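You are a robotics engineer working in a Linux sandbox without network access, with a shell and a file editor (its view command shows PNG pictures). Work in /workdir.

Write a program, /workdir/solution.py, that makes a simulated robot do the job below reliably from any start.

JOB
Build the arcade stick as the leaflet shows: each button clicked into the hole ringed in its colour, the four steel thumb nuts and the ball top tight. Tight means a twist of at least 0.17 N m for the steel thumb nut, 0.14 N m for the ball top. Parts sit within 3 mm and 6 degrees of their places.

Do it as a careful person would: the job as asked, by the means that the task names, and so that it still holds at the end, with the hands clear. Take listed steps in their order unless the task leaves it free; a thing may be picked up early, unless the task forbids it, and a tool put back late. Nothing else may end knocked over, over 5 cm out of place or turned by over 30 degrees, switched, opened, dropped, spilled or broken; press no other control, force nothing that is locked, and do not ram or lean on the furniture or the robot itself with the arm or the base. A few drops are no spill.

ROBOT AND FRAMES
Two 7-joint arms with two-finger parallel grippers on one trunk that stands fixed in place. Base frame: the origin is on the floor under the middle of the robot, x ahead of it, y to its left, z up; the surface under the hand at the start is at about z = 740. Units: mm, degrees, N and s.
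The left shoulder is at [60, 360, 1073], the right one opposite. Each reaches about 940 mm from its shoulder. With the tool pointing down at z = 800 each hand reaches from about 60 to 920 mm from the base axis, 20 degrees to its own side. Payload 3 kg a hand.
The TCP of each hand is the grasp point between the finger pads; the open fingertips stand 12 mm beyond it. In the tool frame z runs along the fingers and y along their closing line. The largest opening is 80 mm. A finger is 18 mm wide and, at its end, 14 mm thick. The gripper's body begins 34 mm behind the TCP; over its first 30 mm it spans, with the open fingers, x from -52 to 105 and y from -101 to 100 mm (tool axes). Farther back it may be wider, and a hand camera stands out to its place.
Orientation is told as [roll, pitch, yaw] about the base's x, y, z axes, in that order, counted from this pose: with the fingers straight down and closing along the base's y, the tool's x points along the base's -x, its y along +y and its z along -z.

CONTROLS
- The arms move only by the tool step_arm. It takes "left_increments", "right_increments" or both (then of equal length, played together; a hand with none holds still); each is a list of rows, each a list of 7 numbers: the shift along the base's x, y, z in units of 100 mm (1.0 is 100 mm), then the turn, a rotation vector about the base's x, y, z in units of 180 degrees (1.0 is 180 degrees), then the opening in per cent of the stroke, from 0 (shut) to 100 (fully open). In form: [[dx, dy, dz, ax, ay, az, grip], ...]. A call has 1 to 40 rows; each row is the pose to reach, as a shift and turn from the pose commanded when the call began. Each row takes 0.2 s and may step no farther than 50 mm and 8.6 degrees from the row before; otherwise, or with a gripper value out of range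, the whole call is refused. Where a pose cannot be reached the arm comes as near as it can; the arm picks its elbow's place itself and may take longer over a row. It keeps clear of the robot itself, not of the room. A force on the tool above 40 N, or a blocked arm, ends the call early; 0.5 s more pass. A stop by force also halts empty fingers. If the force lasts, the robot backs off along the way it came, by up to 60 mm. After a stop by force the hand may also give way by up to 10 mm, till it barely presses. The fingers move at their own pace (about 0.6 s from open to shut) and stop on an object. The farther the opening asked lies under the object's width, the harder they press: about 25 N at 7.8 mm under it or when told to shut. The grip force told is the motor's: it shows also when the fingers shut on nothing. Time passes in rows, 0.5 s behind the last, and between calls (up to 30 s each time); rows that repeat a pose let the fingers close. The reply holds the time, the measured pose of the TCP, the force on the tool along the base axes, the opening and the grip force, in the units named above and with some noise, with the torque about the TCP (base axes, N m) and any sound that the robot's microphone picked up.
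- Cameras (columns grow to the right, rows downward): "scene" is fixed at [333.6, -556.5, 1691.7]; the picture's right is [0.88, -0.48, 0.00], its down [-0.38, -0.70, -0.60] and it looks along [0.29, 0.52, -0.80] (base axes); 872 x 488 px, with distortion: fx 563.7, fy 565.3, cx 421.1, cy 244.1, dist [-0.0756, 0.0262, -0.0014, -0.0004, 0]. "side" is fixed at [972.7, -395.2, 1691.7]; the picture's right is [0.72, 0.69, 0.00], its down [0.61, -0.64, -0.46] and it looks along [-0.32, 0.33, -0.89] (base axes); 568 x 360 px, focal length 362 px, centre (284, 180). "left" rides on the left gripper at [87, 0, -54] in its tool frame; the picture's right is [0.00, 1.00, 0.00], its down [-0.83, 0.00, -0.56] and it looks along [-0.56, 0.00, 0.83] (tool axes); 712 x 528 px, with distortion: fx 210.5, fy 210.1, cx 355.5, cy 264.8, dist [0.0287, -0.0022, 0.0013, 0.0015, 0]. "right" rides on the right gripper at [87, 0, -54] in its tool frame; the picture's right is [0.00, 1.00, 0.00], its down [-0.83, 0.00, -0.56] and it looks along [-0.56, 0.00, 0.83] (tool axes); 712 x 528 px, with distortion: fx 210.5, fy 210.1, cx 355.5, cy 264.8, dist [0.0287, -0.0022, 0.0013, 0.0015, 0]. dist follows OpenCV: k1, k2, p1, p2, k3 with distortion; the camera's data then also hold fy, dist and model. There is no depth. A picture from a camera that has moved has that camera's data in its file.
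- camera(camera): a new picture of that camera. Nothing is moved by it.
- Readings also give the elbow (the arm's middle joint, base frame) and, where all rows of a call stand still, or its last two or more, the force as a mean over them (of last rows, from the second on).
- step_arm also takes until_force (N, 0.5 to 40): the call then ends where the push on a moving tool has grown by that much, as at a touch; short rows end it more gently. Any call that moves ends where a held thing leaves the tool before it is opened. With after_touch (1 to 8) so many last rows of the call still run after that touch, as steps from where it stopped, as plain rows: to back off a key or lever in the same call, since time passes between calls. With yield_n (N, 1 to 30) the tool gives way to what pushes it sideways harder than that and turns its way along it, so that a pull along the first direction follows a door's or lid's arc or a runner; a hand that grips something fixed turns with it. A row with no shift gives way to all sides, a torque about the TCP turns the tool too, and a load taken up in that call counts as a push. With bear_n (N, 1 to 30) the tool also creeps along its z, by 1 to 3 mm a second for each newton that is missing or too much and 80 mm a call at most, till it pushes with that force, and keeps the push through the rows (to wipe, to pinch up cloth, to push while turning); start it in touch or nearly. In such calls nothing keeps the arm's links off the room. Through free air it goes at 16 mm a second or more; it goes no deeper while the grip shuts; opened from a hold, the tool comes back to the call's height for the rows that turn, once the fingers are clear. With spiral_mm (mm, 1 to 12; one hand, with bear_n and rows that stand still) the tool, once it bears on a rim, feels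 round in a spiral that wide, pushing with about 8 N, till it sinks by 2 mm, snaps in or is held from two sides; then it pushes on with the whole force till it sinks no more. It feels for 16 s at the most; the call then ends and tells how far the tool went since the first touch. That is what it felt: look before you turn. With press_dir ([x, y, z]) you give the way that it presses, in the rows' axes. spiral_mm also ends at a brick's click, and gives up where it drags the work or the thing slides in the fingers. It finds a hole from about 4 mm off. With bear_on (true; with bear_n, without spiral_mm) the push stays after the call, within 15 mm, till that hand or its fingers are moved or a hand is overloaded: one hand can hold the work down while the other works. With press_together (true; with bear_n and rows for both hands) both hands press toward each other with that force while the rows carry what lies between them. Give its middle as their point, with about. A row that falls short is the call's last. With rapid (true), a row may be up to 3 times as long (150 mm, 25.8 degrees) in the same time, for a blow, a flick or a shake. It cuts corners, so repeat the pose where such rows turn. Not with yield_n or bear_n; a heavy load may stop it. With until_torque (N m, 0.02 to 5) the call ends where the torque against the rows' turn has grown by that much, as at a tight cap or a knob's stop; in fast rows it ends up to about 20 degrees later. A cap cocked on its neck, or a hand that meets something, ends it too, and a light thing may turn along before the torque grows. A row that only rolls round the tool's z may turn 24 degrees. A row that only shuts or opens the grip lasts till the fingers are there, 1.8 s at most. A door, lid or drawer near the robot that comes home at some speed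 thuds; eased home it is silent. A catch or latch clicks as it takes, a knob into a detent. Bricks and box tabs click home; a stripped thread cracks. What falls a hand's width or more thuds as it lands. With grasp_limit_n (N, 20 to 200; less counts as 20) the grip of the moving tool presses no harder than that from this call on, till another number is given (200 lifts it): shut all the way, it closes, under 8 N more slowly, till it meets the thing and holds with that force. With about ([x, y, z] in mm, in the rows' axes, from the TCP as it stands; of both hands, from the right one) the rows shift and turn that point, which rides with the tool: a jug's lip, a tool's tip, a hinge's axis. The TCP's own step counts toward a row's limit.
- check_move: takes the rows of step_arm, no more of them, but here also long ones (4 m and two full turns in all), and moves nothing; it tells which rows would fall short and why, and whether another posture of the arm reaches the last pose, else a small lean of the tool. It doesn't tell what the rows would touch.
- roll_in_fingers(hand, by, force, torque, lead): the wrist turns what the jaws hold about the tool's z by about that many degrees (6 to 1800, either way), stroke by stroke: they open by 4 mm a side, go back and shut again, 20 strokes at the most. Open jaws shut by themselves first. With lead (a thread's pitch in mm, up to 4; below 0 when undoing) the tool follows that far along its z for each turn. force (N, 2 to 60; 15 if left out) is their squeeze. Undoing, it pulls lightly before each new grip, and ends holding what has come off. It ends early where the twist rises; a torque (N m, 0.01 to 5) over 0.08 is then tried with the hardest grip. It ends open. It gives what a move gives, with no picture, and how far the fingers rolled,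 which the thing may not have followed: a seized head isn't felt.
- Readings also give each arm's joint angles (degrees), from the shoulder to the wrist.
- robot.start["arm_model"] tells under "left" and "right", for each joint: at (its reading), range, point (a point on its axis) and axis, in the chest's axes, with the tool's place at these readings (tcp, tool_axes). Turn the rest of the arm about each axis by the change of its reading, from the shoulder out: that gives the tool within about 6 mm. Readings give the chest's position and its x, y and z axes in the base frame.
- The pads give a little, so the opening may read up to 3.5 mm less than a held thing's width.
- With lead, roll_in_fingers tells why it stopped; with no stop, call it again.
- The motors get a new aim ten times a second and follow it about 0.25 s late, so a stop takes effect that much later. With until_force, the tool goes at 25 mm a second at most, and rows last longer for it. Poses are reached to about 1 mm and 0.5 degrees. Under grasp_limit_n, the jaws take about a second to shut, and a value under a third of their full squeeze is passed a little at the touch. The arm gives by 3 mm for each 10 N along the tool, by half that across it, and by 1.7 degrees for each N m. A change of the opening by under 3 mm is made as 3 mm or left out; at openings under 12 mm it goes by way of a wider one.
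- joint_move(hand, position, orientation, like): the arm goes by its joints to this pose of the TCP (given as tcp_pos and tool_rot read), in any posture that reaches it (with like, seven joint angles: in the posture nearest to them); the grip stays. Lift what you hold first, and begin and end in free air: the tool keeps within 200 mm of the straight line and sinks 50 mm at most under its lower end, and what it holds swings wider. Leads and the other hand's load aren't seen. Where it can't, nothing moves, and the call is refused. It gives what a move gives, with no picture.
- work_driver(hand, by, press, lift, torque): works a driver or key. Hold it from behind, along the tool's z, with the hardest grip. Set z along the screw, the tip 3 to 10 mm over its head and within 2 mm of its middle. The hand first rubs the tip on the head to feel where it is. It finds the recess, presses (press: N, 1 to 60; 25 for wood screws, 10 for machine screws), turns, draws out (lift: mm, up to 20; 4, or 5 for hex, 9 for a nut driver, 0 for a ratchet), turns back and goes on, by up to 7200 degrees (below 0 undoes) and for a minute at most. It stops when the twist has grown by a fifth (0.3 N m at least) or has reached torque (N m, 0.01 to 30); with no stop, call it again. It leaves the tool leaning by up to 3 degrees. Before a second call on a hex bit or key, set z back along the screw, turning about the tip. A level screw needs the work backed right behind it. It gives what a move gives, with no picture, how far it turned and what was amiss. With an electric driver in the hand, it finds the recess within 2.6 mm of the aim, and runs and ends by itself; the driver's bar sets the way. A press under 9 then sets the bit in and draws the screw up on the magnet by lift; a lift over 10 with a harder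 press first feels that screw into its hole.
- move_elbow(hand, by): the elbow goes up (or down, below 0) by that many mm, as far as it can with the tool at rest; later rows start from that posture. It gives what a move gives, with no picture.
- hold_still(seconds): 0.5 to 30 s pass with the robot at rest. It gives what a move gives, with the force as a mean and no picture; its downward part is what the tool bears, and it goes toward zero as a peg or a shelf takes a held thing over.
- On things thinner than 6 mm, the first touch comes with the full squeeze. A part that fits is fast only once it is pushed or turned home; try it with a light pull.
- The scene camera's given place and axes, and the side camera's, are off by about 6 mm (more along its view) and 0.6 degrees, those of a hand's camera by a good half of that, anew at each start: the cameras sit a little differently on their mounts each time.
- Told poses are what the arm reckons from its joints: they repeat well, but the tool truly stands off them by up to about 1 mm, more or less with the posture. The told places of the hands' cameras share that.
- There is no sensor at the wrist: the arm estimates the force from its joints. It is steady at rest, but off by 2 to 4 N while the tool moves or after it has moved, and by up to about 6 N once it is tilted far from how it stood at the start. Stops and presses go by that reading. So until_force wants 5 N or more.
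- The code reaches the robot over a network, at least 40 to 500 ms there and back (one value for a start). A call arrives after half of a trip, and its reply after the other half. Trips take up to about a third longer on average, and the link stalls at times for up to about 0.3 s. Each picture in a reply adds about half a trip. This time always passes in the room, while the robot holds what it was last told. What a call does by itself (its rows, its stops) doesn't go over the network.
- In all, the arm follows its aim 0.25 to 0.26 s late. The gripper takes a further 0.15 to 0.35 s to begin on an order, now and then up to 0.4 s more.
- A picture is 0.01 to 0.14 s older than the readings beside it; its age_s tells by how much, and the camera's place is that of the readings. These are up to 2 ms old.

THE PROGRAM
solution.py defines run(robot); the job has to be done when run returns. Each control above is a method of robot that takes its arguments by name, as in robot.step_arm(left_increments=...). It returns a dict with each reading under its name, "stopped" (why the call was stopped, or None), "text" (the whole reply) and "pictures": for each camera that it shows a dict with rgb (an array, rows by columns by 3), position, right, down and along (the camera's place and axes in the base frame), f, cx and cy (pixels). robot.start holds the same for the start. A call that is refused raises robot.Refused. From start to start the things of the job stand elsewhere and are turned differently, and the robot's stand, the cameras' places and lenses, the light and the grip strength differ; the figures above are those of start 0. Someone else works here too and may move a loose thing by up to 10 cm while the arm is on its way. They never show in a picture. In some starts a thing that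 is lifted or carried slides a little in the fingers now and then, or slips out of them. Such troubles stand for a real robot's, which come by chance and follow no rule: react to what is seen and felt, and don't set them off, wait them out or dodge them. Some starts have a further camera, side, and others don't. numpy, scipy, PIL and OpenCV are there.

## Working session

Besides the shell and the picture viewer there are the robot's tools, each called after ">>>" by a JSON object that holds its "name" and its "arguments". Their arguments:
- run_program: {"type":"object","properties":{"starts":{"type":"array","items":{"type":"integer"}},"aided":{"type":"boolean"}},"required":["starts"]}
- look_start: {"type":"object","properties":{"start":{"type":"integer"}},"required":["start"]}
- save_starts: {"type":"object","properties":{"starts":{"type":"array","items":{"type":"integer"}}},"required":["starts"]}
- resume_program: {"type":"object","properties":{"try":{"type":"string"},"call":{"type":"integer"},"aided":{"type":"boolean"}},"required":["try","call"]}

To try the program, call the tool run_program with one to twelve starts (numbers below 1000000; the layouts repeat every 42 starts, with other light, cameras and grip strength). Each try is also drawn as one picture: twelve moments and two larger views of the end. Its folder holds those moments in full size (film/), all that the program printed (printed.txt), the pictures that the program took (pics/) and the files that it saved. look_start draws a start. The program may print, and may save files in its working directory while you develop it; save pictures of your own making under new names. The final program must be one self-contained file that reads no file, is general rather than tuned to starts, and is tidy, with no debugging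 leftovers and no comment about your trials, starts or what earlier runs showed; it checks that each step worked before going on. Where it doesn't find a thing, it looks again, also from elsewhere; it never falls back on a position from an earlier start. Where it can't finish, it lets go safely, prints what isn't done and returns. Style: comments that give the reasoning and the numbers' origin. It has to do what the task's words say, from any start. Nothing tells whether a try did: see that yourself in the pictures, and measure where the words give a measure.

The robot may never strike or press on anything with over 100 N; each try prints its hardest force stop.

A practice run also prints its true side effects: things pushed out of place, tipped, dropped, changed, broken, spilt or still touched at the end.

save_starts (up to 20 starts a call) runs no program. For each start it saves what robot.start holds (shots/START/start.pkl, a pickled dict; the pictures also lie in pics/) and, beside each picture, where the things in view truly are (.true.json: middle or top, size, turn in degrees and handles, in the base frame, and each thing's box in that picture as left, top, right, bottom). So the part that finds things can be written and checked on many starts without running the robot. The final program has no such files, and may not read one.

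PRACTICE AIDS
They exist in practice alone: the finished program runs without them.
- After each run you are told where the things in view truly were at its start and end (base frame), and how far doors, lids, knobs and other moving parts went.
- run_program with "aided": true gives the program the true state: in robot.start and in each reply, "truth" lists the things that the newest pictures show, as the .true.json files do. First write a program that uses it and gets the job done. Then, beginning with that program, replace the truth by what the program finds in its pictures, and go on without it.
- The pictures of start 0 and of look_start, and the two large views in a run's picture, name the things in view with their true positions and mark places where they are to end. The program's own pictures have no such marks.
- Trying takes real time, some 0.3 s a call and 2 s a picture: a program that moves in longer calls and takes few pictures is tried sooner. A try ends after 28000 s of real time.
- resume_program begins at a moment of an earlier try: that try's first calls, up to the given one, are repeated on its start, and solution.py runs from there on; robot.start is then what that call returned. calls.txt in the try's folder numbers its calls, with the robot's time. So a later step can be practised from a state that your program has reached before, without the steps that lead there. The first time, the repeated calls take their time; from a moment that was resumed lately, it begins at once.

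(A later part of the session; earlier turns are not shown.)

```bash
cd /workdir/dev; cat src/f_plan.py
```

```text
# ---------------------------------------------------------------- choosing grasps

ANY_YAW = tuple(range(0, 360, 15))
SOME_LEAN = tuple(range(-20, 21, 5))


@dataclasses.dataclass
class Grip:
    """A way to hold a part that lets it be set in."""
    place: tuple            # the TCP in the part's frame
    width: float            # what the shut fingers read
    opening: float          # the opening to go down with, and to let go
    yaws: tuple = ANY_YAW
    leans: tuple = (0,)     # about the closing line, for reach or room

    def hold(self, yaw, lean):
        """The tool in the part's frame. It leans about a point 5 mm up the pads, and rises
        where a finger's corner would come down on what lies under the part."""
        x, y, z = self.place
        angle, floor = math.radians(abs(lean)), min(z - TIP, 3)
        pivot = max(z - TIP + 5, floor + 5 * math.cos(angle) + 9 * math.sin(angle))
        return upright(x, y, pivot, yaw) @ turn(0, lean, 0) @ shift(0, 0, TIP - 5) @ DOWN


GRIPS = {
    # The board is too thin for a sure hold, so it is taken by its long connector: at the ends, or at the sides.
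    BOARD: [Grip((0, -14.5, 15), 43.2, 54, (90, 270), SOME_LEAN), Grip((-5, -12.5, 15), 6.3, 18, (0, 180), SOME_LEAN)],
    LEVER: [Grip((0, 0, 62), 8.8, 26, leans=SOME_LEAN)],
    # The web between two holes at the panel's middle: off its rest, or off the table.
    PANEL: [Grip((0.85, -5.25, z), 20, 32, (58, 238)) for z in (4, 12.6)],
    NUT: [Grip((0, 0, 13.2), 21.3, 32)],
    # Held by its plunger, a button is pushed home by the fingertips on its flange.
    SMALL_BUTTON: [Grip((0, 0, 37), 18, 25)],
    **{kind: [Grip((0, 0, 37), 23.2, 30)] for kind in BUTTONS.values()},
    SLEEVE: [Grip((0, 0, 32), 12.8, 24, leans=SOME_LEAN)],
    WASHER: [Grip((0, 0, 9), 36.4, 48, leans=SOME_LEAN), Grip((0, 0, 11), 36.4, 48)],   # off its peg, or off a floor
    BALL: [Grip((0, 0, 19.7), 31.9, 44)],
}

# The gripper's rounded body in four steps, the block on its back, the camera in two, and the wrist.
HAND = [Box(-15, 15, -93, 93, -100, -34), Box(-18, 18, -102, 102, -100, -38), Box(-24, 24, -104, 104, -100, -48),
        Box(-32, 32, -104, 104, -100, -64), Box(-53, 0, -21, 21, -100, -45), Box(74, 98, -16, 16, -100, -49),
        Box(0, 106, -16, 16, -130, -58), Box(-80, 80, -80, 80, -300, -100)]
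LEAST_ROOM = 2.0        # twice the usual error of a found part
MOST_DROP = 4.0         # a part may be let go this far over the table, where the fingertips reach below it
BARRED = 100.0          # a cost that no usable grasp comes near


def skyline(parts):
    """The highest point of these parts over every 2 mm cell: all that a hand from above can meet."""
    points = np.concatenate([carry(part.pose, part.shape.cloud) for part in parts])
    points = points[np.argsort(-points[:, 2])]
    return points[np.unique(np.round(points[:, :2] / 2) @ [1, 10000], return_index=True)[1]]


def corners(tool, boxes):
    return carry(tool, np.concatenate([box.corners for box in boxes]))


def lowest(tool, boxes):
    return corners(tool, boxes)[:, 2].min()


def alike(pose, other):
    return gap(pose, other) < 25 and np.linalg.norm(rotvec_of(inverse(other) @ pose)) < 25


def room(tool, opening, obstacles):
    """The least gap between the gripper and the table or obstacles, up to 25 mm.

    The fingertips may come right down to what lies under them. The body is given 3 mm extra,
    since the things that it passes over are known less well.
    """
    fingers, local = finger_boxes(opening), carry(inverse(tool), obstacles)
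    local = local[(local[:, 2] < TIP + 0.3) & (np.abs(local[:, :2]).max(1) < 131)]
    near = local[(np.abs(local[:, 0]) < 34) & (np.abs(local[:, 1]) < opening / 2 + 52)]
    high = local[local[:, 2] < -6]
    return min(*(box.distance(near).min(initial=25) for box in fingers),
               *(box.distance(high).min(initial=28) - 3 for box in HAND),
               lowest(tool, HAND) - TABLE_Z, 10 * (lowest(tool, fingers) - TABLE_Z + 0.5))


def pinch(cloud, tool):
    """What the fingers get hold of when they shut on a cloud of points with the tool about here.

    Gives the tool centred on it, the width, and a flaw that is 0 for a square hold at the
    pads' middle and 3 or more where the thing might squirt out or be missed.
    """
    local = carry(inverse(tool), cloud)
    swept = local[(np.abs(local[:, 0]) < 10.5) & (local[:, 2] > -6.5) & (local[:, 2] < TIP + 1)]
    sure = swept[(np.abs(swept[:, 0]) < 7.5) & (swept[:, 2] > -3.5) & (swept[:, 2] < TIP - 2.5)]
    if len(sure) < 2 or np.ptp(sure[:, 1]) < 5:
        return tool, 0.0, math.inf
    low, high = sure[:, 1].min(), sure[:, 1].max()
    sides = [sure[np.abs(sure[:, 1] - face) < 1][:, ::2] for face in (low, high)]       # where each pad touches
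    askew = np.linalg.norm(sides[0][:, None] - sides[1], axis=2).min() / (high - low)
    astray = max(np.linalg.norm(side.mean(0) - [0, 3]) for side in sides)
    flaw = 8 * askew + (np.ptp(swept[:, 1]) - (high - low)) + (astray / 5) ** 2
    return tool @ shift(0, (low + high) / 2, 0), high - low, flaw


# Which way is up in the tool's frame, for the leans and rolls with which a part may be put down.
UPS = np.array([turn(roll, 0, 0)[:3, :3] @ turn(0, lean, 0)[:3, :3] @ -UP
                for lean in range(-60, 61, 5) for roll in range(-20, 21, 5)])


def best_lie(shape, hold, opening):
    """How a part that is held so is best laid on the plane z = 0, and at what cost. It should
    stand, or fall on its foot when let go; where the hand can't turn that far, it comes nearer to that."""
    ups = np.vstack([UP, UPS @ hold[:3, :3].T])
    floor = (shape.cloud @ ups.T).min(0)
    body, tips = ((corners(hold, boxes) @ ups.T).min(0) - floor for boxes in (HAND, finger_boxes(opening)))
    tilts, slants = (np.degrees(np.arccos(np.clip(ups @ axis, -1, 1))) for axis in (UP, -hold[:3, 2]))
    costs = (np.where(tilts < shape.steady, 5 * tilts / shape.steady, 10 + tilts / 5) + slants / 20
             + np.maximum(-tips, 0) / 2 + BARRED * ((tips < -MOST_DROP) | (body < 6)))
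    best = costs.argmin()
    return shape.laid(turn(*unit(np.cross(ups[best], UP)) * tilts[best])), costs[best]


@dataclasses.dataclass
class Grasp:
    cost: float
    arm: Arm
    part: Part
    hold: np.ndarray        # the tool in the part's frame
    width: float
    opening: float
    mounts: bool            # a Grip; other grasps only take the part to a better spot
    lie: np.ndarray         # how the part is put down, in the frame of its place
    target: np.ndarray = None

    @property
    def tool(self):
        return self.part.pose @ self.hold

    @property
    def standoff(self):
        """How far back along its z the tool has the fingertips 10 mm clear of the part."""
        local = carry(inverse(self.hold), self.part.shape.cloud)
        return TIP + 10 - local[np.abs(local[:, 0]) < 15, 2].min()


class Planner:
    """Rates ways to take a part by reach and room. shunned: tool poses at which a grasp has failed."""

    def __init__(self, arms, part, others, shunned, way_out=np.eye(4)):
        self.arms, self.part, self.shunned, self.way_out = arms, part, shunned, way_out
        self.obstacles, self.known = skyline(others), {}
        away = np.linalg.norm((self.obstacles - part.middle)[:, :2], axis=1)
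        # The hand comes from above and can't get under anything, so what stands close by is filled downward.
        below = np.concatenate([self.obstacles[away < 80] - depth * UP for depth in (12, 25, 37)])
        self.nearby = np.concatenate([self.obstacles[away < 220], below[below[:, 2] > part.middle[2] - 8]])

    def cost(self, arm, tool, opening, obstacles):
        """Under BARRED where the pose will do; beyond that it still tells how much is amiss."""
        amiss = arm.overreach(tool)
        if amiss > 12:
            return math.inf
        space, stretch, twist = room(tool, opening, obstacles), arm.stretch(tool), abs(arm.twist(tool))
        amiss = max(amiss, 0) + max(LEAST_ROOM - space, 0)
        return (10 / max(space, LEAST_ROOM) + max(0, stretch - 660) / 30 + 0.3 * (twist / YAW_PLAY) ** 4
                + max(0, twist - 135) / 10 + (BARRED + amiss) * (amiss > 0))

    def rated(self, arm, hold, width, opening, extra, lie=None):
        tool = self.part.pose @ hold
        cost = self.cost(arm, tool, opening, self.nearby) + extra + 3 * sum(alike(tool, bad) for bad in self.shunned)
        if cost < BARRED and gap(self.way_out, np.eye(4)) > 0:
            cost += self.cost(arm, self.way_out @ tool, width + 2, self.nearby)
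        return Grasp(cost, arm, self.part, hold, width, opening, lie is None, np.eye(4) if lie is None else lie)

    def grips(self):
        for (rank, grip), arm in itertools.product(enumerate(GRIPS[self.part.kind]), self.arms):
            for yaw, lean in itertools.product(grip.yaws, grip.leans):
                yield self.rated(arm, grip.hold(yaw, lean), grip.width, grip.opening, rank + abs(lean) / 6)

    def pinches(self):
        """Any hold will do to set a part aside. Holds are drawn at random, and the best are varied.

        A hold is the pads' middle, and the hand's yaw, its lean about the closing line and its roll.
        """
        chance, cloud = np.random.default_rng(len(self.shunned)), carry(self.part.pose, self.part.shape.cloud)
        back, tried = inverse(self.part.pose), []

        def rate(draw):
            tool = upright(*draw[:4]) @ turn(0, draw[4], 0) @ turn(draw[5], 0, 0) @ shift(0, 0, 3) @ DOWN
            arms = [arm for arm in self.arms if arm.overreach(tool) < 30]
            tool, width, flaw = pinch(cloud, tool) if arms else (tool, 0, math.inf)
            if flaw < 8 and width < 68:
                lie, extra = best_lie(self.part.shape, back @ tool, round(width + 9))
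                extra += (flaw + BARRED * (flaw > 3) + abs(draw[4]) / 20 + abs(draw[5]) / 6
                          + np.linalg.norm(tool[:2, 3] - cloud[:, :2].mean(0)) / 25)
                tried.extend((self.rated(arm, back @ tool, width - 0.8, round(width + 9), extra, lie), draw) for arm in arms)

        for _ in range(5000):
            rate(np.array([*chance.choice(cloud) + chance.normal(0, 2, 3), chance.uniform(0, 360),
                           chance.uniform(-50, 55), chance.normal(0, 12)]))
        for scale in (1, 1, 0.7, 0.7, 0.4, 0.4):
            for _, draw in sorted(tried, key=lambda pair: pair[0].cost)[:40] * 6:
                rate(draw + scale * chance.normal(0, [2, 2, 1.5, 6, 5, 4]))
        return [grasp for grasp, _ in tried]

    def errands(self, grasps, places):
        """The best of these grasps, each with the two targets that suit its arm best."""
        for grasp in sorted(grasps, key=lambda grasp: grasp.cost)[:80]:
            # A part that is set aside has to end otherwise than it lay, or nothing is gained.
            targets = [target for target in (place @ grasp.lie for place in places)
                       if grasp.cost < BARRED and (grasp.mounts or not alike(target, self.part.pose))]
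            for more, k in sorted((self.end_cost(grasp, target @ grasp.hold), k) for k, target in enumerate(targets))[:2]:
                if more < BARRED:
                    yield dataclasses.replace(grasp, cost=grasp.cost + more, target=targets[k])

    def end_cost(self, grasp, tool):
        drop = min(MOST_DROP, max(0, TABLE_Z - lowest(tool, finger_boxes(grasp.opening))))
        key = grasp.arm.name, grasp.opening, (np.round(tool, 2) + 0.0).tobytes()
            self.known[key] = self.cost(grasp.arm, raised(tool, drop), grasp.opening, self.obstacles) + drop / 2

    def has_way(self, grasp):
        """Whether the hand also has room on its way down to the part, up with it and down to the target."""
        ways = [grasp.tool @ shift(0, 0, -grasp.standoff * share) for share in (0.5, 1)]
        ways += [raised(end, z) for end in (ways[1], self.way_out @ grasp.tool, grasp.target @ grasp.hold) for z in (12, 25, 50)]
        return all(room(tool, grasp.opening, self.obstacles) >= LEAST_ROOM for tool in ways)
```

```bash
cd /workdir/dev; cat src/g_bench.py
```

```text
# ---------------------------------------------------------------- handling things on the bench

TRAVEL_Z = TABLE_Z + 150    # a carried lever clears the studs, and a carried sleeve the lever
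SMALL_PARTS = 35            # none of them stands higher, wherever it has been moved
PARKING_Z = TABLE_Z + 340   # level with the shoulders, where a hand can swing round freely
PEER_Z = TABLE_Z + 110      # the empty fingertips clear the lever's tip by 11 mm
STILL_THERE, CONFIRMED = 0.24, 0.38     # the likeness that a known part has to keep, and that a new finding has to reach

# Where the hands look from, counted from the case: the small parts lie to its right. Each begins
# over bare table, which gives its camera the tint that all colours are judged against.
LOOKS = {"right": [(-220, -100), (-220, -370), (0, -370), (170, -330), (130, -110), (0, -20)],
         "left": [(-220, 130), (20, 290), (130, 130), (20, 20)]}
SWEEPS = [(-20, -60, 150, 90), (-70, 40, 150, 170), (0, 0, 170, 0)]     # later looks: shift, height and yaw


class Bench:
    """What stands where, and how to see, fetch and put down things without touching others."""

    def __init__(self, robot):
        self.robot = robot
        self.arms = [Arm(robot, "right"), Arm(robot, "left")]
        self.built = []         # the case, and the parts that are in it
        self.fixtures = []      # leaflet, tray and the panel's rest
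        self.loose = []
        self.shunned = []       # tool poses at which a grasp has failed
        self.ghosts = []        # findings that a closer look or the fingers have belied
        self.upset = False      # whether anything may have fallen
        self.bare = None        # the map of bare table
        self.turning_x = math.inf       # up to here a hand may turn freely before the leaflet
        self.at_work = None
        self.sweeps = itertools.cycle(SWEEPS)

    # ------------------------------------------------------------ getting about

    def park(self, arm):
        self.route(arm, upright(330, 560 * arm.side, PARKING_Z) @ DOWN, None if arm.held else 80)
        if arm.is_wound_up():
            arm.unwind()

    def hand_over_to(self, arm):
        """One arm works at a time; the other waits far out on its own side."""
        if self.at_work not in (None, arm):
            self.park(self.at_work)
        self.at_work = arm

    def travel(self, arm, pose, opening=None):
        self.hand_over_to(arm)
        for _ in range(2):
            if arm.is_wound_up():
                self.park(arm)
            self.route(arm, pose, opening)
            if not arm.is_wound_up():
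                return

    def detour(self, arm, start, goal):
        """Stops before the case that keep a load from being over it, where it could fall in, for longer than need be."""
        case, (first, last) = self.built[0].pose, (arm.aim_for(end) for end in (start, goal))
        ends = carry(inverse(case), [first[:3], last[:3]])
        lane = [np.array([x, -110, ends[0, 2]]) for x in (-170, np.clip(ends[1, 0], -170, 170), 170)]

        def cost(stops):
            points = np.concatenate([np.linspace(*leg, 30) for leg in itertools.pairwise([ends[0], *stops, ends[1]])])
            return np.linalg.norm(np.diff(points, axis=0), axis=1) @ (1 + 4 * np.all(np.abs(points[1:, :2]) < (150, 88), axis=1))

        stops = min((stops for count in range(3) for stops in itertools.permutations(lane, count)), key=cost)
        gone = np.cumsum(np.linalg.norm(np.diff([ends[0], *stops, ends[1]], axis=0), axis=1))
        return [tool_pose([*carry(case, stop), *(first + (last - first) * far / gone[-1])[3:]]) for stop, far in zip(stops, gone)]

    def way(self, arm, start, goal, laden=False):
        """Up, back from the leaflet and from the end of the reach, across with the hand about upright, out and down."""
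        ends = [at_height(end, max(end[2, 3], TRAVEL_Z)) for end in (start, goal)]
        inner = [straightened(end) if is_steep(end) else end for end in ends]
        reach = REACH - (14 if max(tilt_of(end @ DOWN) for end in inner) < 3 else 110)
        inner = [arm.drawn_in(shift(min(0, self.turning_x - end[0, 3]), 0, 0) @ end, reach) for end in inner]
        inner[1:1] = [arm.drawn_in(stop, reach) for stop in self.detour(arm, *inner)] if laden else []
        return [arm.drawn_in(ends[0], REACH), *inner, arm.drawn_in(ends[1], REACH), goal]

    def free_height(self, arm, tool, obstacles):
        """How high the TCP has to be to travel here. A load is kept low, so that it can't fall far."""
        if arm.held is None:
            return TRAVEL_Z
        load = carry(tool @ arm.held.pose, arm.held.shape.cloud)
        low, high = load.min(0), load.max(0)
        under = np.all((obstacles > low - 15)[:, :2] & (obstacles < high + 15)[:, :2], axis=1)
        z = tool[2, 3] - low[2] + obstacles[under, 2].max(initial=TABLE_Z + SMALL_PARTS) + 10
        while z < TRAVEL_Z and room(at_height(tool, z), arm.held_width + 2, obstacles) < 8:
            z += 8
        return min(z, TRAVEL_Z)

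    def route(self, arm, pose, opening):
        obstacles = skyline(self.others(None)) if arm.held else None
        climb = min(25, self.free_height(arm, arm.pose, obstacles) - arm.aim[2])
        if climb > 1:       # gently out from between things, with the fingers as they are
            arm.move(raised(arm.pose, climb), pace=8)
        arm.lift_elbow()
        way = self.way(arm, arm.pose, pose, arm.held is not None)
        if arm.held and max(arm.aim[2], pose[2, 3]) < PARKING_Z - 50:
            tools = [at_height(arm.pose, TRAVEL_Z)]
            tools += map(tool_pose, arm.rows_to(way[:-1], 24, arm.aim_for(tools[0])))
            heights = maximum_filter1d([self.free_height(arm, tool, obstacles) for tool in tools], 3)
            way = [*map(at_height, tools, heights), pose]
        arm.move(*way, opening=opening, pace=25 if arm.held else 40, rest=1)

    def peer(self, arm, tool, z, opening=None):
        """A picture from as nearly over a tool's pose as there is room: the camera rides 87 mm before the TCP."""
        obstacles, way = skyline(self.fixtures), unit(tool[:2, 0])
        for back in (87, 65, 45, 0):
            pose = at_height(shift(*-back * way, 0) @ tool, z)
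            if arm.held:
                pose = at_height(pose, max(z, self.free_height(arm, pose, skyline(self.others(None)))))
            camera = pose @ arm.mount       # a leaning hand may turn it away; it sees 51 degrees up and down
            in_sight = unit((tool - camera)[:3, 3]) @ camera[:3, 2] > math.cos(math.radians(42))
            if back == 0 or (in_sight and arm.overreach(pose) < 0 and room(pose, 80, obstacles) > 8):
                self.travel(arm, arm.drawn_in(pose, REACH), opening)
                return arm.look()

    # ------------------------------------------------------------ finding things

    def look_from(self, arm, x, y, height, yaw, opening=79):
        pose = arm.drawn_in(upright(max(x, 370), y, TABLE_Z + height, yaw) @ DOWN, REACH - 14)
        twist = arm.twist(pose)
        pose = pose @ turn(0, 0, twist - np.clip(twist, -135, 135))
        while pose[2, 3] < PEER_Z and room(pose, opening, skyline(self.others(None))) < 10:
            pose = raised(pose, 8)
        self.travel(arm, pose, opening)
        return arm.look()

    def find_case(self):
        views = []
        for y in (-80, 120, -280):
            views += [self.look_from(self.arms[0], x, y, 190, 0) for x in (420, 580)]
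            found = find_parts(views, [CASE])
            if found:
                return found[0]
        raise Trouble("no case is to be seen")

    def survey(self):
        """The first look round: finds the case, trues up both cameras on it and maps the bench."""
        for arm in self.arms:
            self.park(arm)
        case, views = self.find_case(), []
        x, y = case.pose[:2, 3]
        for arm in self.arms:
            openings = itertools.cycle((12, 46, 79))    # the pads tell most when seen at several openings
            level = [self.look_from(arm, x + dx, y + dy, 180, 0, next(openings)) for dx, dy in LOOKS[arm.name]]
            turned = [self.look_from(arm, x + dx, y + dy * arm.side, 140, yaw * arm.side, next(openings))
                      for dx, dy, yaw in ((-30, 40, 50), (-30, 40, -80), (70, 90, -165))]   # the last is over the tray
            arm.mount = calibrate(turned + level, case.pose)
            views += turned + level
        self.built = [examine(CASE, case.pose, views)]
        plan = Plan(views)
        leaflet = find_leaflet(plan, self.built[0])
        if leaflet is None:
            raise Trouble("the leaflet is not to be seen, so the room behind the case is unknown")
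        self.fixtures, self.bare = [leaflet], plan.share((TABLE,), [0]) > 0.5
        self.turning_x = carry(leaflet.pose, [-150, 0, 0])[0] - 45
        self.take_stock(views)
        if self.missing():
            self.search()

    def take_stock(self, views):
        """Forgets the loose parts that these views show to be gone, and adds those that they show."""
        for part in list(self.loose):
            screens, near = self.screens(part), [view for view in views if gap(view.camera, part.pose) < 180]
            if best_views(near, part, screens) and examine(part.kind, part.pose, near, 3, screens).likeness < STILL_THERE:
                self.loose.remove(part)
        kinds = self.missing() + [TRAY] * (not self.known(TRAY))
        fallen, plan = [kind for kind in kinds if self.upset and kind not in FLOORS], Plan(views)
        for part in find_parts(views, [kind for kind in kinds if kind not in fallen], self.others(None)):
            (self.fixtures if part.kind is TRAY else self.loose).append(part)
        for kind in fallen:
            self.verify(find_fallen(kind, plan, self.others(None), self.ghosts))

    def verify(self, findings):
        """Some pose of a part fits the panel's print or a shadow by chance, but not from other sides too.
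        So the five likeliest spots are looked at anew, and the findings there are judged by that alone."""
        for _ in range(5):
            if not findings or findings[0].kind not in self.missing():
                return
            first = findings[0]
            alike = [part for part in findings if np.linalg.norm((part.middle - first.middle)[:2]) < 0.7 * first.kind.size[0]]
            findings = [part for part in findings if part not in alike]
            floor, size = floor_under(self.others(None), *first.middle[:2]), np.ptp(first.shape.cloud, axis=0).max()
            views = self.look_round(*first.middle[:2], floor - TABLE_Z + size + 40, (10, -100))
            seen = max((examine(part.kind, part.pose, views, 3, self.screens(part)) for part in alike[:8]), key=lambda part: part.likeness)
            (self.loose if seen.likeness > CONFIRMED else self.ghosts).append(seen)

    def missing(self):
        return [kind for kind in KINDS if kind is not TRAY and kind.count > sum(part.kind is kind for part in self.others(None))]

    def look_round(self, x, y, height, yaws):
        arm = next(arm for arm in [self.at_work, *self.arms] if y * arm.side > -200)
        return [self.look_from(arm, min(x, self.turning_x), y, height, yaw * arm.side) for yaw in yaws]

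    def seek(self, x, y):
        """Looks from three sides at a place where something may have fallen, and farther if it isn't there.
        What isn't found might be knocked over later, so the work waits for that."""
        self.upset = True
        self.take_stock(self.look_round(x, y, 140, (60, -45, -150)))
        for _ in range(2):
            if self.missing():
                self.search()

    def search(self):
        """Looks over the whole bench anew, from other places and sides each time."""
        (x, y), (dx, dy, height, yaw) = self.built[0].pose[:2, 3], next(self.sweeps)
        self.take_stock([self.look_from(arm, x + u + dx, y + v - dy * arm.side, height, -yaw * arm.side)
                         for arm in self.arms for u, v in LOOKS[arm.name]])

    def stock(self, kind):
        """The loose parts of a kind. While there is none it searches."""
        for searches in itertools.count():
            parts = [part for part in self.loose if part.kind is kind]
            if parts:
                return parts
            if searches == len(SWEEPS):
                raise Impasse(f"no loose {kind.name} is to be seen")
            self.search()
            self.upset = True

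    def others(self, part):
        return [other for other in self.built + self.fixtures + self.loose if other is not part]

    def screens(self, part):
        """The things near a part that may hide some of it."""
        return [other for other in self.others(part) if other.kind not in (TRAY, LEAFLET, PANEL_REST)
                and gap(other.pose, part.pose) < 70 + (other.kind.size[0] + part.kind.size[0]) / 2]

    def follow(self, part, views, reach):
        """Brings a loose part's pose up to date from close pictures. Gives whether it is about where it was."""
        poses = [part.pose]
        if part.kind is NUT and self.upset and tilt_of(part.pose) < 10:     # upside down it looks much the same from afar
            poses.append(part.pose @ shift(0, 0, NUT_TOP) @ turn(180, 0, 0))
        seen = max((examine(part.kind, pose, views, reach, self.screens(part)) for pose in poses), key=lambda seen: seen.likeness)
        if seen.likeness < STILL_THERE:
            self.loose.remove(part)
            self.ghosts.append(part)
            self.loose += find_parts(views, [part.kind], self.others(None))
            if part.kind in self.missing():
                self.seek(*part.middle[:2])
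            return False
        moved, part.pose = carry(inverse(part.pose) @ seen.pose, part.shape.cloud) - part.shape.cloud, seen.pose
        return np.linalg.norm(moved, axis=1).max() < 6

    # ------------------------------------------------------------ picking up and putting down

    def best_grasp(self, parts, targets=None, ignored=()):
        """The cheapest grasp that gets one of these parts to one of the targets, or with none to a free spot."""
        errands = []
        for part in parts:
            others = [other for other in self.others(part) if other not in ignored]
            # Lying flat, the washer is taken with the fingertips pressed 1 mm onto its floor, which is no obstacle then.
            sunk = floor_under(others, *part.middle[:2]) + 1.4 - part.pose[2, 3]
            if part.kind is WASHER and 0 < sunk < 5:
                part.pose = raised(part.pose, sunk)
            planner = Planner(self.arms, part, others, self.shunned, self.way_out(part))
            found = (planner.errands(planner.grips(), targets) if targets
                     else planner.errands(planner.pinches(), self.free_places(part)))
            errands += [(grasp, planner) for grasp in found]
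        errands.sort(key=lambda pair: pair[0].cost + 0.3 * (pair[0].arm is not self.at_work))
        for count, grasp in enumerate(grasp for grasp, planner in errands if planner.has_way(grasp)):
            arm, end = grasp.arm, raised(grasp.target @ grasp.hold, 4)
            self.hand_over_to(arm)
            if count == 2 or arm.is_wound_up():     # the posture that the arm is in may be what hinders it
                self.park(arm)
            if arm.can_follow(self.way(arm, arm.pose, grasp.tool) + self.way(arm, grasp.tool, end, True)):
                return grasp
        return None

    def free_places(self, part):
        """The roomiest piece of bare table before the case, where both arms reach, at twelve yaws."""
        obstacles, (x, y) = skyline(self.others(part))[::3, :2], self.built[0].pose[:2, 3]
        spots = grid(x + span(-230, -150, 20), span(-200, 200, 20))
        margin = cv2.distanceTransform(self.bare.astype(np.uint8), cv2.DIST_L2, 3) * CELL
        cells = np.round((spots - [MAP_X[0], MAP_Y[0]]) / CELL).astype(int)
        free = np.minimum(margin[tuple(cells.T)] + 30, [np.linalg.norm(obstacles - spot, axis=1).min() for spot in spots])
        spot = spots[np.argmax(np.minimum(free, 120) - 0.1 * np.abs(spots[:, 1]))]
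        return [upright(*spot, TABLE_Z, yaw) for yaw in range(0, 360, 30)]

    def known(self, kind):
        return next((part for part in self.others(None) if part.kind is kind), None)

    def peg(self):
        """The top of the washer's peg. The washer on it shows its place better than the tray does."""
        tray, washer = self.known(TRAY), self.known(WASHER)
        if washer and washer.pose[2, 3] > TABLE_Z + 12:
            return washer.pose[:3, 3] + 6 * UP
        return carry(tray.pose, WASHER_PEG) if tray else np.zeros(3)

    def way_out(self, part):
        """The level shift that draws the board clear of the washer, which a straight lift might fling off."""
        if part.kind is not BOARD:
            return np.eye(4)
        cloud, way = (carry(part.pose, part.shape.cloud) - self.peg())[:, :2], unit((part.pose[:3, 3] - self.peg())[:2])
        return next(shift(*far * way, 0) for far in itertools.count(0, 6) if np.linalg.norm(cloud + far * way, axis=1).min() > 21)

    def is_wedged(self, part):
        """Whether the peg stands in the board's outline, or so near that the washer is jammed under the connector."""
        x, y, z = carry(inverse(part.pose), self.peg())
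        return part.kind is BOARD and abs(x) < 42 and -29 < y < 20 and 3 < z < 11

    def next_grasp(self, kind, targets):
        """A grasp that mounts a part; else one that sets it aside, or first what is in its way."""
        parts = self.stock(kind)
        # One that has toppled or lies on the case comes first: it might roll off, or be in the way.
        parts = [part for part in parts if tilt_of(part.pose) > 10 or self.built[0].covers(part.middle)] or parts
        grasp = self.best_grasp(parts, targets)
        for part in parts:
            grasp = grasp or self.best_grasp([part])
        if grasp is None:
            wish = self.best_grasp(parts[:1], ignored=self.loose)
            if wish:
                grasp = self.best_grasp([min((other for other in self.loose if other is not wish.part),
                                             key=lambda other: room(wish.tool, wish.opening, skyline([other])))])
        if grasp is None:
            self.loose = [part for part in self.loose if part not in parts]     # it may have been seen wrongly
            raise Trouble(f"there is no way to grasp the {kind.name}")
        return grasp

    def fetch(self, kind, targets):
        """Takes up a part so that it can be set in at one of the targets. Gives the grasp."""
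        for _ in range(8):
            grasp = self.next_grasp(kind, targets)
            if self.pick(grasp):
                if grasp.mounts:
                    return grasp
                self.put_down(grasp.arm, grasp.target @ grasp.hold, grasp.opening)
        raise Trouble(f"the {kind.name} can't be got into a good grip")

    def pick(self, grasp):
        """Gives False, with the hand empty, where the part isn't as the grasp was planned for."""
        arm, part, planned = grasp.arm, grasp.part, grasp.tool
        views = [self.peer(arm, straightened(planned) if is_steep(planned) else planned, PEER_Z, grasp.opening)]
        if not self.follow(part, views, 8):
            return False
        # The second picture, from just over the part, crosses the first and so fixes its height too.
        standoff = shift(0, 0, -grasp.standoff)
        over = shift(*grasp.tool[:3, 3] - planned[:3, 3]) @ planned @ standoff
        arm.move(arm.drawn_in(at_height(over, max(PEER_Z, over[2, 3])), REACH), over, pace=20, rest=2)
        views.append(arm.look())
        if not self.follow(part, views, 2):
            return False
        if self.is_wedged(part):
            raise Impasse("the board is jammed with the washer on its peg, and must not be forced")
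        # A pinch keeps the slant that was checked for room; a grip has to match the part's.
        tool = grasp.tool if grasp.mounts else shift(*grasp.tool[:3, 3] - planned[:3, 3]) @ planned
        width = self.clasp(grasp, tool)
        self.loose.remove(part)
        view = arm.look()
        arm.held, arm.held_width = Part(part.kind, inverse(view.tool) @ part.pose), width
        if grasp.mounts:
            arm.held.pose[1, 3] = inverse(grasp.hold)[1, 3]     # the fingers have drawn it to their middle
            spread = (1, 0.4, 0.1, 0.1, 0.1, 2 if part.kind.size[1] else 0)
            arm.held.pose, _ = fit(part.shape, arm.held.pose, [view.from_tool()], spread, 6 if part.kind is PANEL else 3)
        if gap(self.way_out(part), np.eye(4)) > 0:
            arm.move(raised(self.way_out(part) @ arm.pose, 1), pace=3)
        return True

    def clasp(self, grasp, tool):
        """Goes the last stretch along the fingers and shuts them. Gives their width."""
        arm, name = grasp.arm, grasp.part.kind.name
        self.shunned.append(tool)
        arm.settle(tool @ shift(0, 0, -grasp.standoff))
        if arm.touch(tool, pace=2) > 3:
            raise Trouble(f"the fingers met something on their way down to the {name}")
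        width = arm.grip(0)
        if width < 1:
            self.loose.remove(grasp.part)
            self.ghosts.append(grasp.part)
        if abs(width - grasp.width) > (2 if grasp.mounts else 3.5):
            raise Trouble(f"the fingers read {width:.1f} mm on the {name}")
        self.shunned.pop()
        return width

    def let_go(self, arm, opening):
        part, arm.held = Part(arm.held.kind, arm.told() @ arm.held.pose), None
        arm.move(at_height(arm.pose, arm.told()[2, 3] + 0.5), opening=opening, rest=3)
        return part

    def put_down(self, arm, tool, opening, foot=TABLE_Z):
        self.travel(arm, raised(tool, 45))
        arm.move(raised(tool, 16), pace=8)
        arm.touch(raised(tool, -8))
        part = self.let_go(arm, opening)
        if tilt_of(part.pose) < 15:
            self.loose.append(Part(part.kind, upright(*part.pose[:2, 3], foot, yaw_of(part.pose))))
        elif part.kind is BALL:
            self.loose.append(part)
        else:
            self.seek(*part.middle[:2])

    def back_out(self, arm):
        """Rises over everything before it goes anywhere: what it holds may be on the shaft. Where that is caught, it lets go."""
        for _ in range(2):
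            if arm.held is None:
                arm.grip(min(80, max(arm.opening, float(arm.read("grip_width")) + 8)))
            if arm.rise(TRAVEL_Z):
                return
            arm.held = None
        raise Impasse(f"the {arm.name} hand is caught")

    def unload(self, arm):
        """Empties the hand without harm: the panel goes back on its rest, anything else to a free spot."""
        self.back_out(arm)
        rest = self.known(PANEL_REST)
        if arm.held is None:
            return
        if arm.held.kind is PANEL and rest:
            self.put_down(arm, rest.pose @ inverse(arm.held.pose), arm.held_width + 10, rest.pose[2, 3])
        else:
            hold, opening = inverse(arm.held.pose), round(arm.held_width + 10)
            lie, _ = best_lie(arm.held.shape, hold, opening)
            tools = [place @ lie @ hold for place in self.free_places(arm.held)]
            self.put_down(arm, min(tools, key=lambda tool: abs(arm.twist(tool))), opening)
```

```bash
cd /workdir/dev; cat src/h_job.py
```

```text
# ---------------------------------------------------------------- the job

PANEL_Z = RIM_Z + PANEL_TOP
LEVER_Z = 6.0
TIP_Z = LEVER_Z + SHAFT_TOP
HOVER = 20.0        # from this high a held part doesn't hide its place from the camera
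STROKE = 13 * 23    # degrees, in rows of 23: what the wrist can turn with some range to spare
RUBS = (1, 3.8, 5.5)    # how far a nut is rubbed on its stud, try by try; the widest covers any error of sight

# Where to try next when a part lands on an edge, in the tool's frame. The fingers centre it along y;
# along x, which is the camera's line of sight, it is known less well.
FEELING = sorted(((0.9 * i, 0.8 * k) for i in range(3, -4, -1) for k in range(-2, 3)),
                 key=lambda spot: math.hypot(spot[0], 1.6 * spot[1]))[:23]


@dataclasses.dataclass(eq=False)
class Seat:
    """A part's place, in the case's frame."""
    kind: Kind
    place: tuple
    entry: float            # height over the seat at which the part may first touch something
    halt: float = 0.0       # height at which lowering ends: on a thread or on catches, or to let the part fall
    yaws: tuple = ANY_YAW   # the turns that are as good
    push: float = 6.0       # what it is lowered with; more lets a chamfer draw it in from farther off
    twist: float = 0.0      # what it is screwed down with
    squeeze: float = 200.0  # the grip's limit for that, at which the fingers slip before the thread suffers


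class Job(Bench):
    def __init__(self, robot):
        super().__init__(robot)
        self.rings = {}
        self.doubts = []        # what was done, but could not be checked

    def locate(self, view, arm):
        """Fits the case, or the panel once that covers it, and moves all that is built with it."""
        base = next((part for part in self.built if part.kind is PANEL), self.built[0])
        screens = [part for part in self.built if part.kind not in (CASE, PANEL)]
        if arm.held:
            screens.append(Part(arm.held.kind, view.tool @ arm.held.pose))
        pose = slide(base.shape, base.pose, [view], 6, screens)
        pose, found = fit(base.shape, pose, [view], (2, 2, 1, 0, 0, 1), 4, screens)
        if found < 0.35:
            raise Trouble(f"the {base.kind.name} is not where it was")
        moved = upright(*pose[:3, 3], yaw_of(pose)) @ inverse(base.pose)
        for part in self.built:
            part.pose = moved @ part.pose

    def seat_pose(self, seat, yaw):
        pose = self.built[0].pose @ upright(*seat.place, yaw)
        if seat.place[:2] == LEVER_HOLE and seat.kind is not LEVER:
            pose[:2, 3] = self.known(LEVER).pose[:2, 3]
        return pose

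    def locate_shaft(self, view, arm):
        """The lever has some play in the case, so its shaft is sighted by itself."""
        lever = self.known(LEVER)
        screens = [part for part in self.built if part.kind not in (CASE, LEVER)]
        screens.append(Part(arm.held.kind, view.tool @ arm.held.pose))
        lever.pose, _ = fit(lever.shape, lever.pose, [view], (1.5, 1.5, 0, 0, 0, 0), 3, screens)

    def mount(self, seat):
        """Fetches a part, sets it in at its seat and checks that it is there."""
        fall = seat.halt if seat.kind is WASHER else 0
        grasp = self.fetch(seat.kind, [raised(self.seat_pose(seat, yaw), fall) for yaw in seat.yaws])
        arm, yaw = grasp.arm, yaw_of(inverse(self.built[0].pose) @ grasp.target)
        if seat.kind is PANEL and not self.known(PANEL_REST):
            self.fixtures.append(Part(PANEL_REST, grasp.part.pose))
        if seat.twist:      # begin with the wrist wound back as far as it goes
            yaw += YAW_PLAY - 2 - arm.twist(grasp.target @ grasp.hold)

        def home():
            return self.seat_pose(seat, yaw) @ inverse(arm.held.pose)

        on_shaft = seat.kind in (SLEEVE, WASHER, BALL)
        if seat.kind is not PANEL:      # the panel hides the case, which was located just before
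            view = self.peer(arm, home(), PEER_Z - 15)
            self.check_held(arm, view)
            self.locate(view, arm)
            if on_shaft:
                self.locate_shaft(view, arm)
        self.travel(arm, raised(home(), seat.entry + HOVER))
        view = arm.look()
        self.check_held(arm, view)
        if on_shaft:
            self.locate_shaft(view, arm)
        arm.heard, clicks = "", seat.kind.name.endswith("button")
        if seat.twist:
            self.screw(arm, seat, home())
        else:
            self.lower(arm, seat, home())
            if clicks:
                self.click(arm, home())
            self.let_go(arm, grasp.opening)
        self.built.append(Part(seat.kind, self.seat_pose(seat, yaw)))
        if not clicks:      # a click is the better proof: a flange hardly stands out from a ring of its own colour
            self.check_seated(arm)

    def check_held(self, arm, view):
        """Measures how far the held part has slid down; a thin plate may also tip between the pads."""
        held, flat = arm.held, arm.held.kind in (PANEL, BOARD, WASHER)
        spread, reach = ((0.3, 0.2, 2, 2, 2, 0.5), 6) if flat else ((0.05, 0.05, 1, 0, 0, 0), 2.5)
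        tries = [fit(held.shape, shift(*-slid * view.tool[2, :3]) @ held.pose, [view.from_tool()], spread, reach)
                 for slid in np.arange(0, 9, 1.5)]
        pose, score = max(tries, key=lambda pair: pair[1] - 0.03 * np.linalg.norm((pair[0] - held.pose)[:3, 3]))
        if score < (0.35 if flat else 0.2):     # a small glossy part mirrors what is round it
            raise Trouble(f"the {held.kind.name} has shifted in the fingers")
        held.pose = pose

    def lower(self, arm, seat, home):
        """Lets the held part down to where it halts, and feels round where it lands on an edge."""
        height, enough = seat.entry + 2, seat.halt + min(5, (seat.entry - seat.halt) / 2)
        end = seat.halt - (0 if seat.kind is WASHER else 4)
        for x, y in FEELING:
            tool = home @ shift(x, y, 0)
            arm.move(at_height(arm.pose, home[2, 3] + height + 2), pace=8)
            arm.settle(raised(tool, height + 2))
            height = end + arm.touch(raised(tool, end), seat.push, 1 if height - end < 16 else 2)
            if height < enough:
                return
        raise Trouble(f"the {seat.kind.name} does not go in")

    def click(self, arm, home):
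        """Pushes a button home. Its catches take at about 10 N, so the touch before may have done it."""
        for force in (18, 28):
            arm.glide([at_height(arm.pose, home[2, 3] - 12)], 1.5, until_force=force)
            if "snap" in arm.heard:
                return
        raise Trouble("no click was heard")

    def start_thread(self, arm, seat, home, far):
        """Sets the held part on its thread under a light push, which is 2.5 mm of the arm's give, and rubs
        it to and fro. The chamfers draw it in from 1.5 mm off; friction eats about as much of a rub."""
        pushed = raised(home, seat.halt - 2.5)
        rubs = [pushed @ shift(*carry(turn(0, 0, angle), [0, far, 0])) for angle in (0, 180, 300, 120, 240, 60)]
        if arm.glide([pushed, *rubs, pushed], 1, rest=2):       # the jolt as it takes may stop the arm
            arm.glide([at_height(arm.pose, pushed[2, 3])], 1)

    def screw(self, arm, seat, home):
        """Turns the part about its own axis, stroke by stroke, till the fingers slip on it."""
        hold, wide = inverse(arm.held.pose), arm.held_width + 10
        strokes = math.ceil((seat.halt / PITCH + 0.5) * 360 / STROKE)

        def swing(end, stroke, opening, pause=None):
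            """Rolls to an angle of the stroke, and follows the thread but for its last millimetre, which keeps
            the fingertips off the panel. First it may stand for 3 rows with another opening."""
            begin, depth = (first - arm.aim)[[5, 2]]
            way = np.linspace((begin, depth), (end, min(stroke * STROKE / 360 * PITCH, seat.halt - 1)),
                              math.ceil(abs(end - begin) / 23.01) + 1)
            aims = [arm.aim_for(raised(start @ turn(0, 0, -angle), -down) @ hold) for angle, down in way]
            arm.play(([(aims[0], pause)] * 3 if pause else [(aims[0], opening)]) + [(aim, opening) for aim in aims[1:]])

        def take_anew(stroke):
            swing(0, stroke, wide, wide)
            if abs(arm.grip(0, grasp_limit_n=seat.squeeze) - arm.held_width) > 2.5:
                raise Trouble(f"the {seat.kind.name} has come off its thread")

        arm.move(raised(home, seat.entry + 4), pace=8)
        arm.settle(raised(home, seat.entry + 1.5))
        for far in RUBS:
            self.start_thread(arm, seat, home, far)
            start, first = arm.told() @ arm.held.pose, arm.aim_for(arm.told())
            swing(STROKE, 1, 0)
            # Only its thread draws it down. But the told height may be off by as much with the
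            # wrist's angle, so after the widest rub it is left to the next grip to tell.
            if first[2] - arm.told()[2, 3] > 0.15 or far == RUBS[-1]:
                break
            swing(0, 0, 0)
        arm.held = None
        take_anew(1)
        for stroke in range(2, strokes + 1):
            swing(STROKE, stroke, 0)
            take_anew(stroke)
        for _ in range(3):
            # Fingers that shut while they turn bite harder than sliding ones: a weak grip needs that.
            if seat.kind is NUT and arm.read("finger_force") < 33:
                for blow in range(9):
                    swing((blow % 3 + 1) * STROKE / 3, strokes, 0, wide - 4)
                    if blow % 3 == 2:
                        take_anew(strokes)
            if arm.feels_twist(seat.twist, min(seat.squeeze, 45)):
                return
            take_anew(strokes)
            swing(STROKE, strokes, 0)
            take_anew(strokes)
        self.doubts.append(f"a {seat.kind.name} is screwed down, but its twist could not be felt")
        arm.grip(wide)

    def shows_seated(self, view, part):
        """Whether a part's edges are seen within 3 mm and 6 degrees of its place."""
        screens = [other for other in self.built if other is not part]
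        pose, found = fit(part.shape, part.pose, [view], (2, 2, 0.3, 0, 0, 3 if part.kind.size[1] else 0), 5, screens)
        return found > 0.3 and gap(pose, part.pose) < 3 and abs(yaw_of(inverse(part.pose) @ pose)) < 6

    def check_seated(self, arm):
        """Looks at the part that was just set in. If it isn't seen there, it may have fallen off."""
        part, tool = self.built[-1], arm.pose
        for height in (10, 35):
            view = self.peer(arm, tool, PEER_Z + height)
            self.locate(view, arm)
            if self.shows_seated(view, part):
                return
        self.built.remove(part)
        self.seek(*part.pose[:2, 3])
        if part.kind not in self.missing():
            raise Trouble(f"the {part.kind.name} has not stayed in its place")
        self.built.append(part)
        self.doubts.append(f"a {part.kind.name} was felt to go in, but is not clearly seen in its place")

    def read_rings(self):
        """Which colour rings which big hole; the kit has two buttons of each."""
        arm, panel = self.at_work, self.known(PANEL)
        view = self.look_from(arm, *carry(panel.pose, [40, 0, 0])[:2] + [60, 0], 130, 0)
        self.locate(view, arm)
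        seen = [view.colours_at(carry(panel.pose, circle(x, y, PANEL_TOP, 16.5)[0])) for x, y in BIG_HOLES]
        colours = 2 * list(BUTTONS)
        _, picks = linear_sum_assignment([[-np.mean(ring == colour) for colour in colours] for ring in seen])
        self.rings = {hole: BUTTONS[colours[pick]] for hole, pick in zip(BIG_HOLES, picks)}

    def stand_ball(self):
        """A ball that has rolled may have its hole anywhere. It is turned between picking and putting down till it
        stands on its flat. While no hole is seen that is somewhere underneath, and any quarter turn brings it out."""
        sighted = False
        for _ in range(8):
            ball = self.stock(BALL)[0]
            if sighted and tilt_of(ball.pose) < 1:
                return
            ball.pose = ball.pose if sighted else rolled(ball, 0, 90)
            grasp = self.best_grasp([ball])
            if grasp is None:
                break
            if not self.pick(grasp):
                sighted = False
                continue
            self.put_down(grasp.arm, grasp.target @ grasp.hold, grasp.opening)
            ball, arm = self.loose[-1], grasp.arm
            views = [self.look_from(arm, *ball.middle[:2], 62, yaw * arm.side, 46) for yaw in (45, -45, -135, -225)]
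            sighted &= self.follow(ball, views, 20)     # off its flat it may roll on
            ball = self.stock(BALL)[0]
            pose = find_hole(ball, views)
            if pose is not None:
                ball.pose, sighted = pose, True
        raise Trouble("it can't be stood on its flat")

    def recover(self):
        """Empties the hand, and finds again what has fallen or was moved."""
        place = self.at_work.told()[:2, 3]
        self.unload(self.at_work)
        self.seek(*place)

    def insist(self, seat):
        """Mounts a part; after a trouble it tidies up and tries again."""
        for attempt in range(6):
            try:
                if attempt:
                    self.recover()
                    if seat.kind is BALL:
                        self.stand_ball()
                return self.mount(seat)
            except Impasse:
                raise
            except (Trouble, ValueError) as trouble:    # a fit to next to no edges has no solution
                print(f"{seat.kind.name}: {trouble}")
        raise Trouble(f"the {seat.kind.name} could not be set in")

    def build(self):
        self.survey()
        self.insist(Seat(BOARD, (45, -5, 14), 6, yaws=(0,)))
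        self.insist(Seat(LEVER, (*LEVER_HOLE, LEVER_Z), 10, yaws=(0, 90, 180, 270)))
        self.insist(Seat(PANEL, (0, 0, RIM_Z), STUD_TOP - RIM_Z, yaws=(0,)))
        self.read_rings()
        for stud in STUDS:
            self.insist(Seat(NUT, (*stud, PANEL_Z), STUD_TOP - PANEL_Z, 6.1, twist=0.18))
        for hole in BIG_HOLES + SMALL_HOLES:
            self.insist(Seat(self.rings.get(hole, SMALL_BUTTON), (*hole, PANEL_Z - 22.6), 22, 2, push=9))
        self.insist(Seat(SLEEVE, (*LEVER_HOLE, 43.6), TIP_Z - 43.6))
        self.insist(Seat(WASHER, (*LEVER_HOLE, PANEL_Z), TIP_Z - PANEL_Z, 4))
        self.insist(Seat(BALL, (*LEVER_HOLE, TIP_Z - 8), 8, 6.5, twist=0.16, squeeze=25))

    def withdraw(self):
        """Ends with empty hands, out of the way."""
        for step in (self.unload, self.park) if self.at_work else ():
            try:
                step(self.at_work)
            except Trouble as trouble:
                print(f"While withdrawing: {trouble}")
                if isinstance(trouble, Impasse):
                    return

    def undone(self):
        counts = {kind: kind.count - sum(part.kind is kind for part in self.built) for kind in KINDS if kind not in (CASE, TRAY)}
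        return [f"{count} x {kind.name}" for kind, count in counts.items() if count]


def run(robot):
    job = Job(robot)
    try:
        job.build()
    except Exception as trouble:    # whatever it was, the hand still has to let go
        print(f"Stopped: {trouble}.")
    job.withdraw()
    for doubt in job.doubts:
        print(f"Not sure: {doubt}.")
    print(f"Not done, still to be set in: {', '.join(job.undone())}." if job.undone() else "The arcade stick is built.")
```

```bash
cd /workdir/dev; cat tr.sh; cat ../runs/088_start154/printed.txt | tail -30; wc -l ../runs/088_start154/trace.txt; grep -n "reach" ../runs/088_start154/trace.txt | head -30
```

```text
#!/bin/bash
grep -v " touch \| locate\|check_held\|lift_elbow\|take_stock" /workdir/runs/$1/trace.txt | awk -v a=$2 -v b=$3 '$1>=a && $1<=b' | cut -c1-${4:-150}
thumb nut: the right arm was stopped on its way: out of reach
thumb nut: the right arm was stopped on its way: out of reach
thumb nut: the right arm was stopped on its way: out of reach
thumb nut: the right arm was stopped on its way: out of reach
thumb nut: the right arm was stopped on its way: out of reach
thumb nut: the right arm was stopped on its way: out of reach
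Stopped: the thumb nut could not be set in.
While withdrawing: the right arm was stopped on its way: out of reach
Not done, still to be set in: 2 x red button, 2 x yellow button, 2 x blue button, 2 x white button, 2 x black button, 1 x ball top, 1 x thumb nut, 1 x sleeve, 1 x washer.
calls 352 real 560 cpu 72
119 ../runs/088_start154/trace.txt
113:333 763s best_grasp TROUBLE the right arm was stopped on its way: out of reach
114:333 763s mount TROUBLE the right arm was stopped on its way: out of reach
115:336 768s recover TROUBLE the right arm was stopped on its way: out of reach
116:339 771s recover TROUBLE the right arm was stopped on its way: out of reach
117:342 774s recover TROUBLE the right arm was stopped on its way: out of reach
118:345 777s recover TROUBLE the right arm was stopped on its way: out of reach
119:348 780s recover TROUBLE the right arm was stopped on its way: out of reach
```

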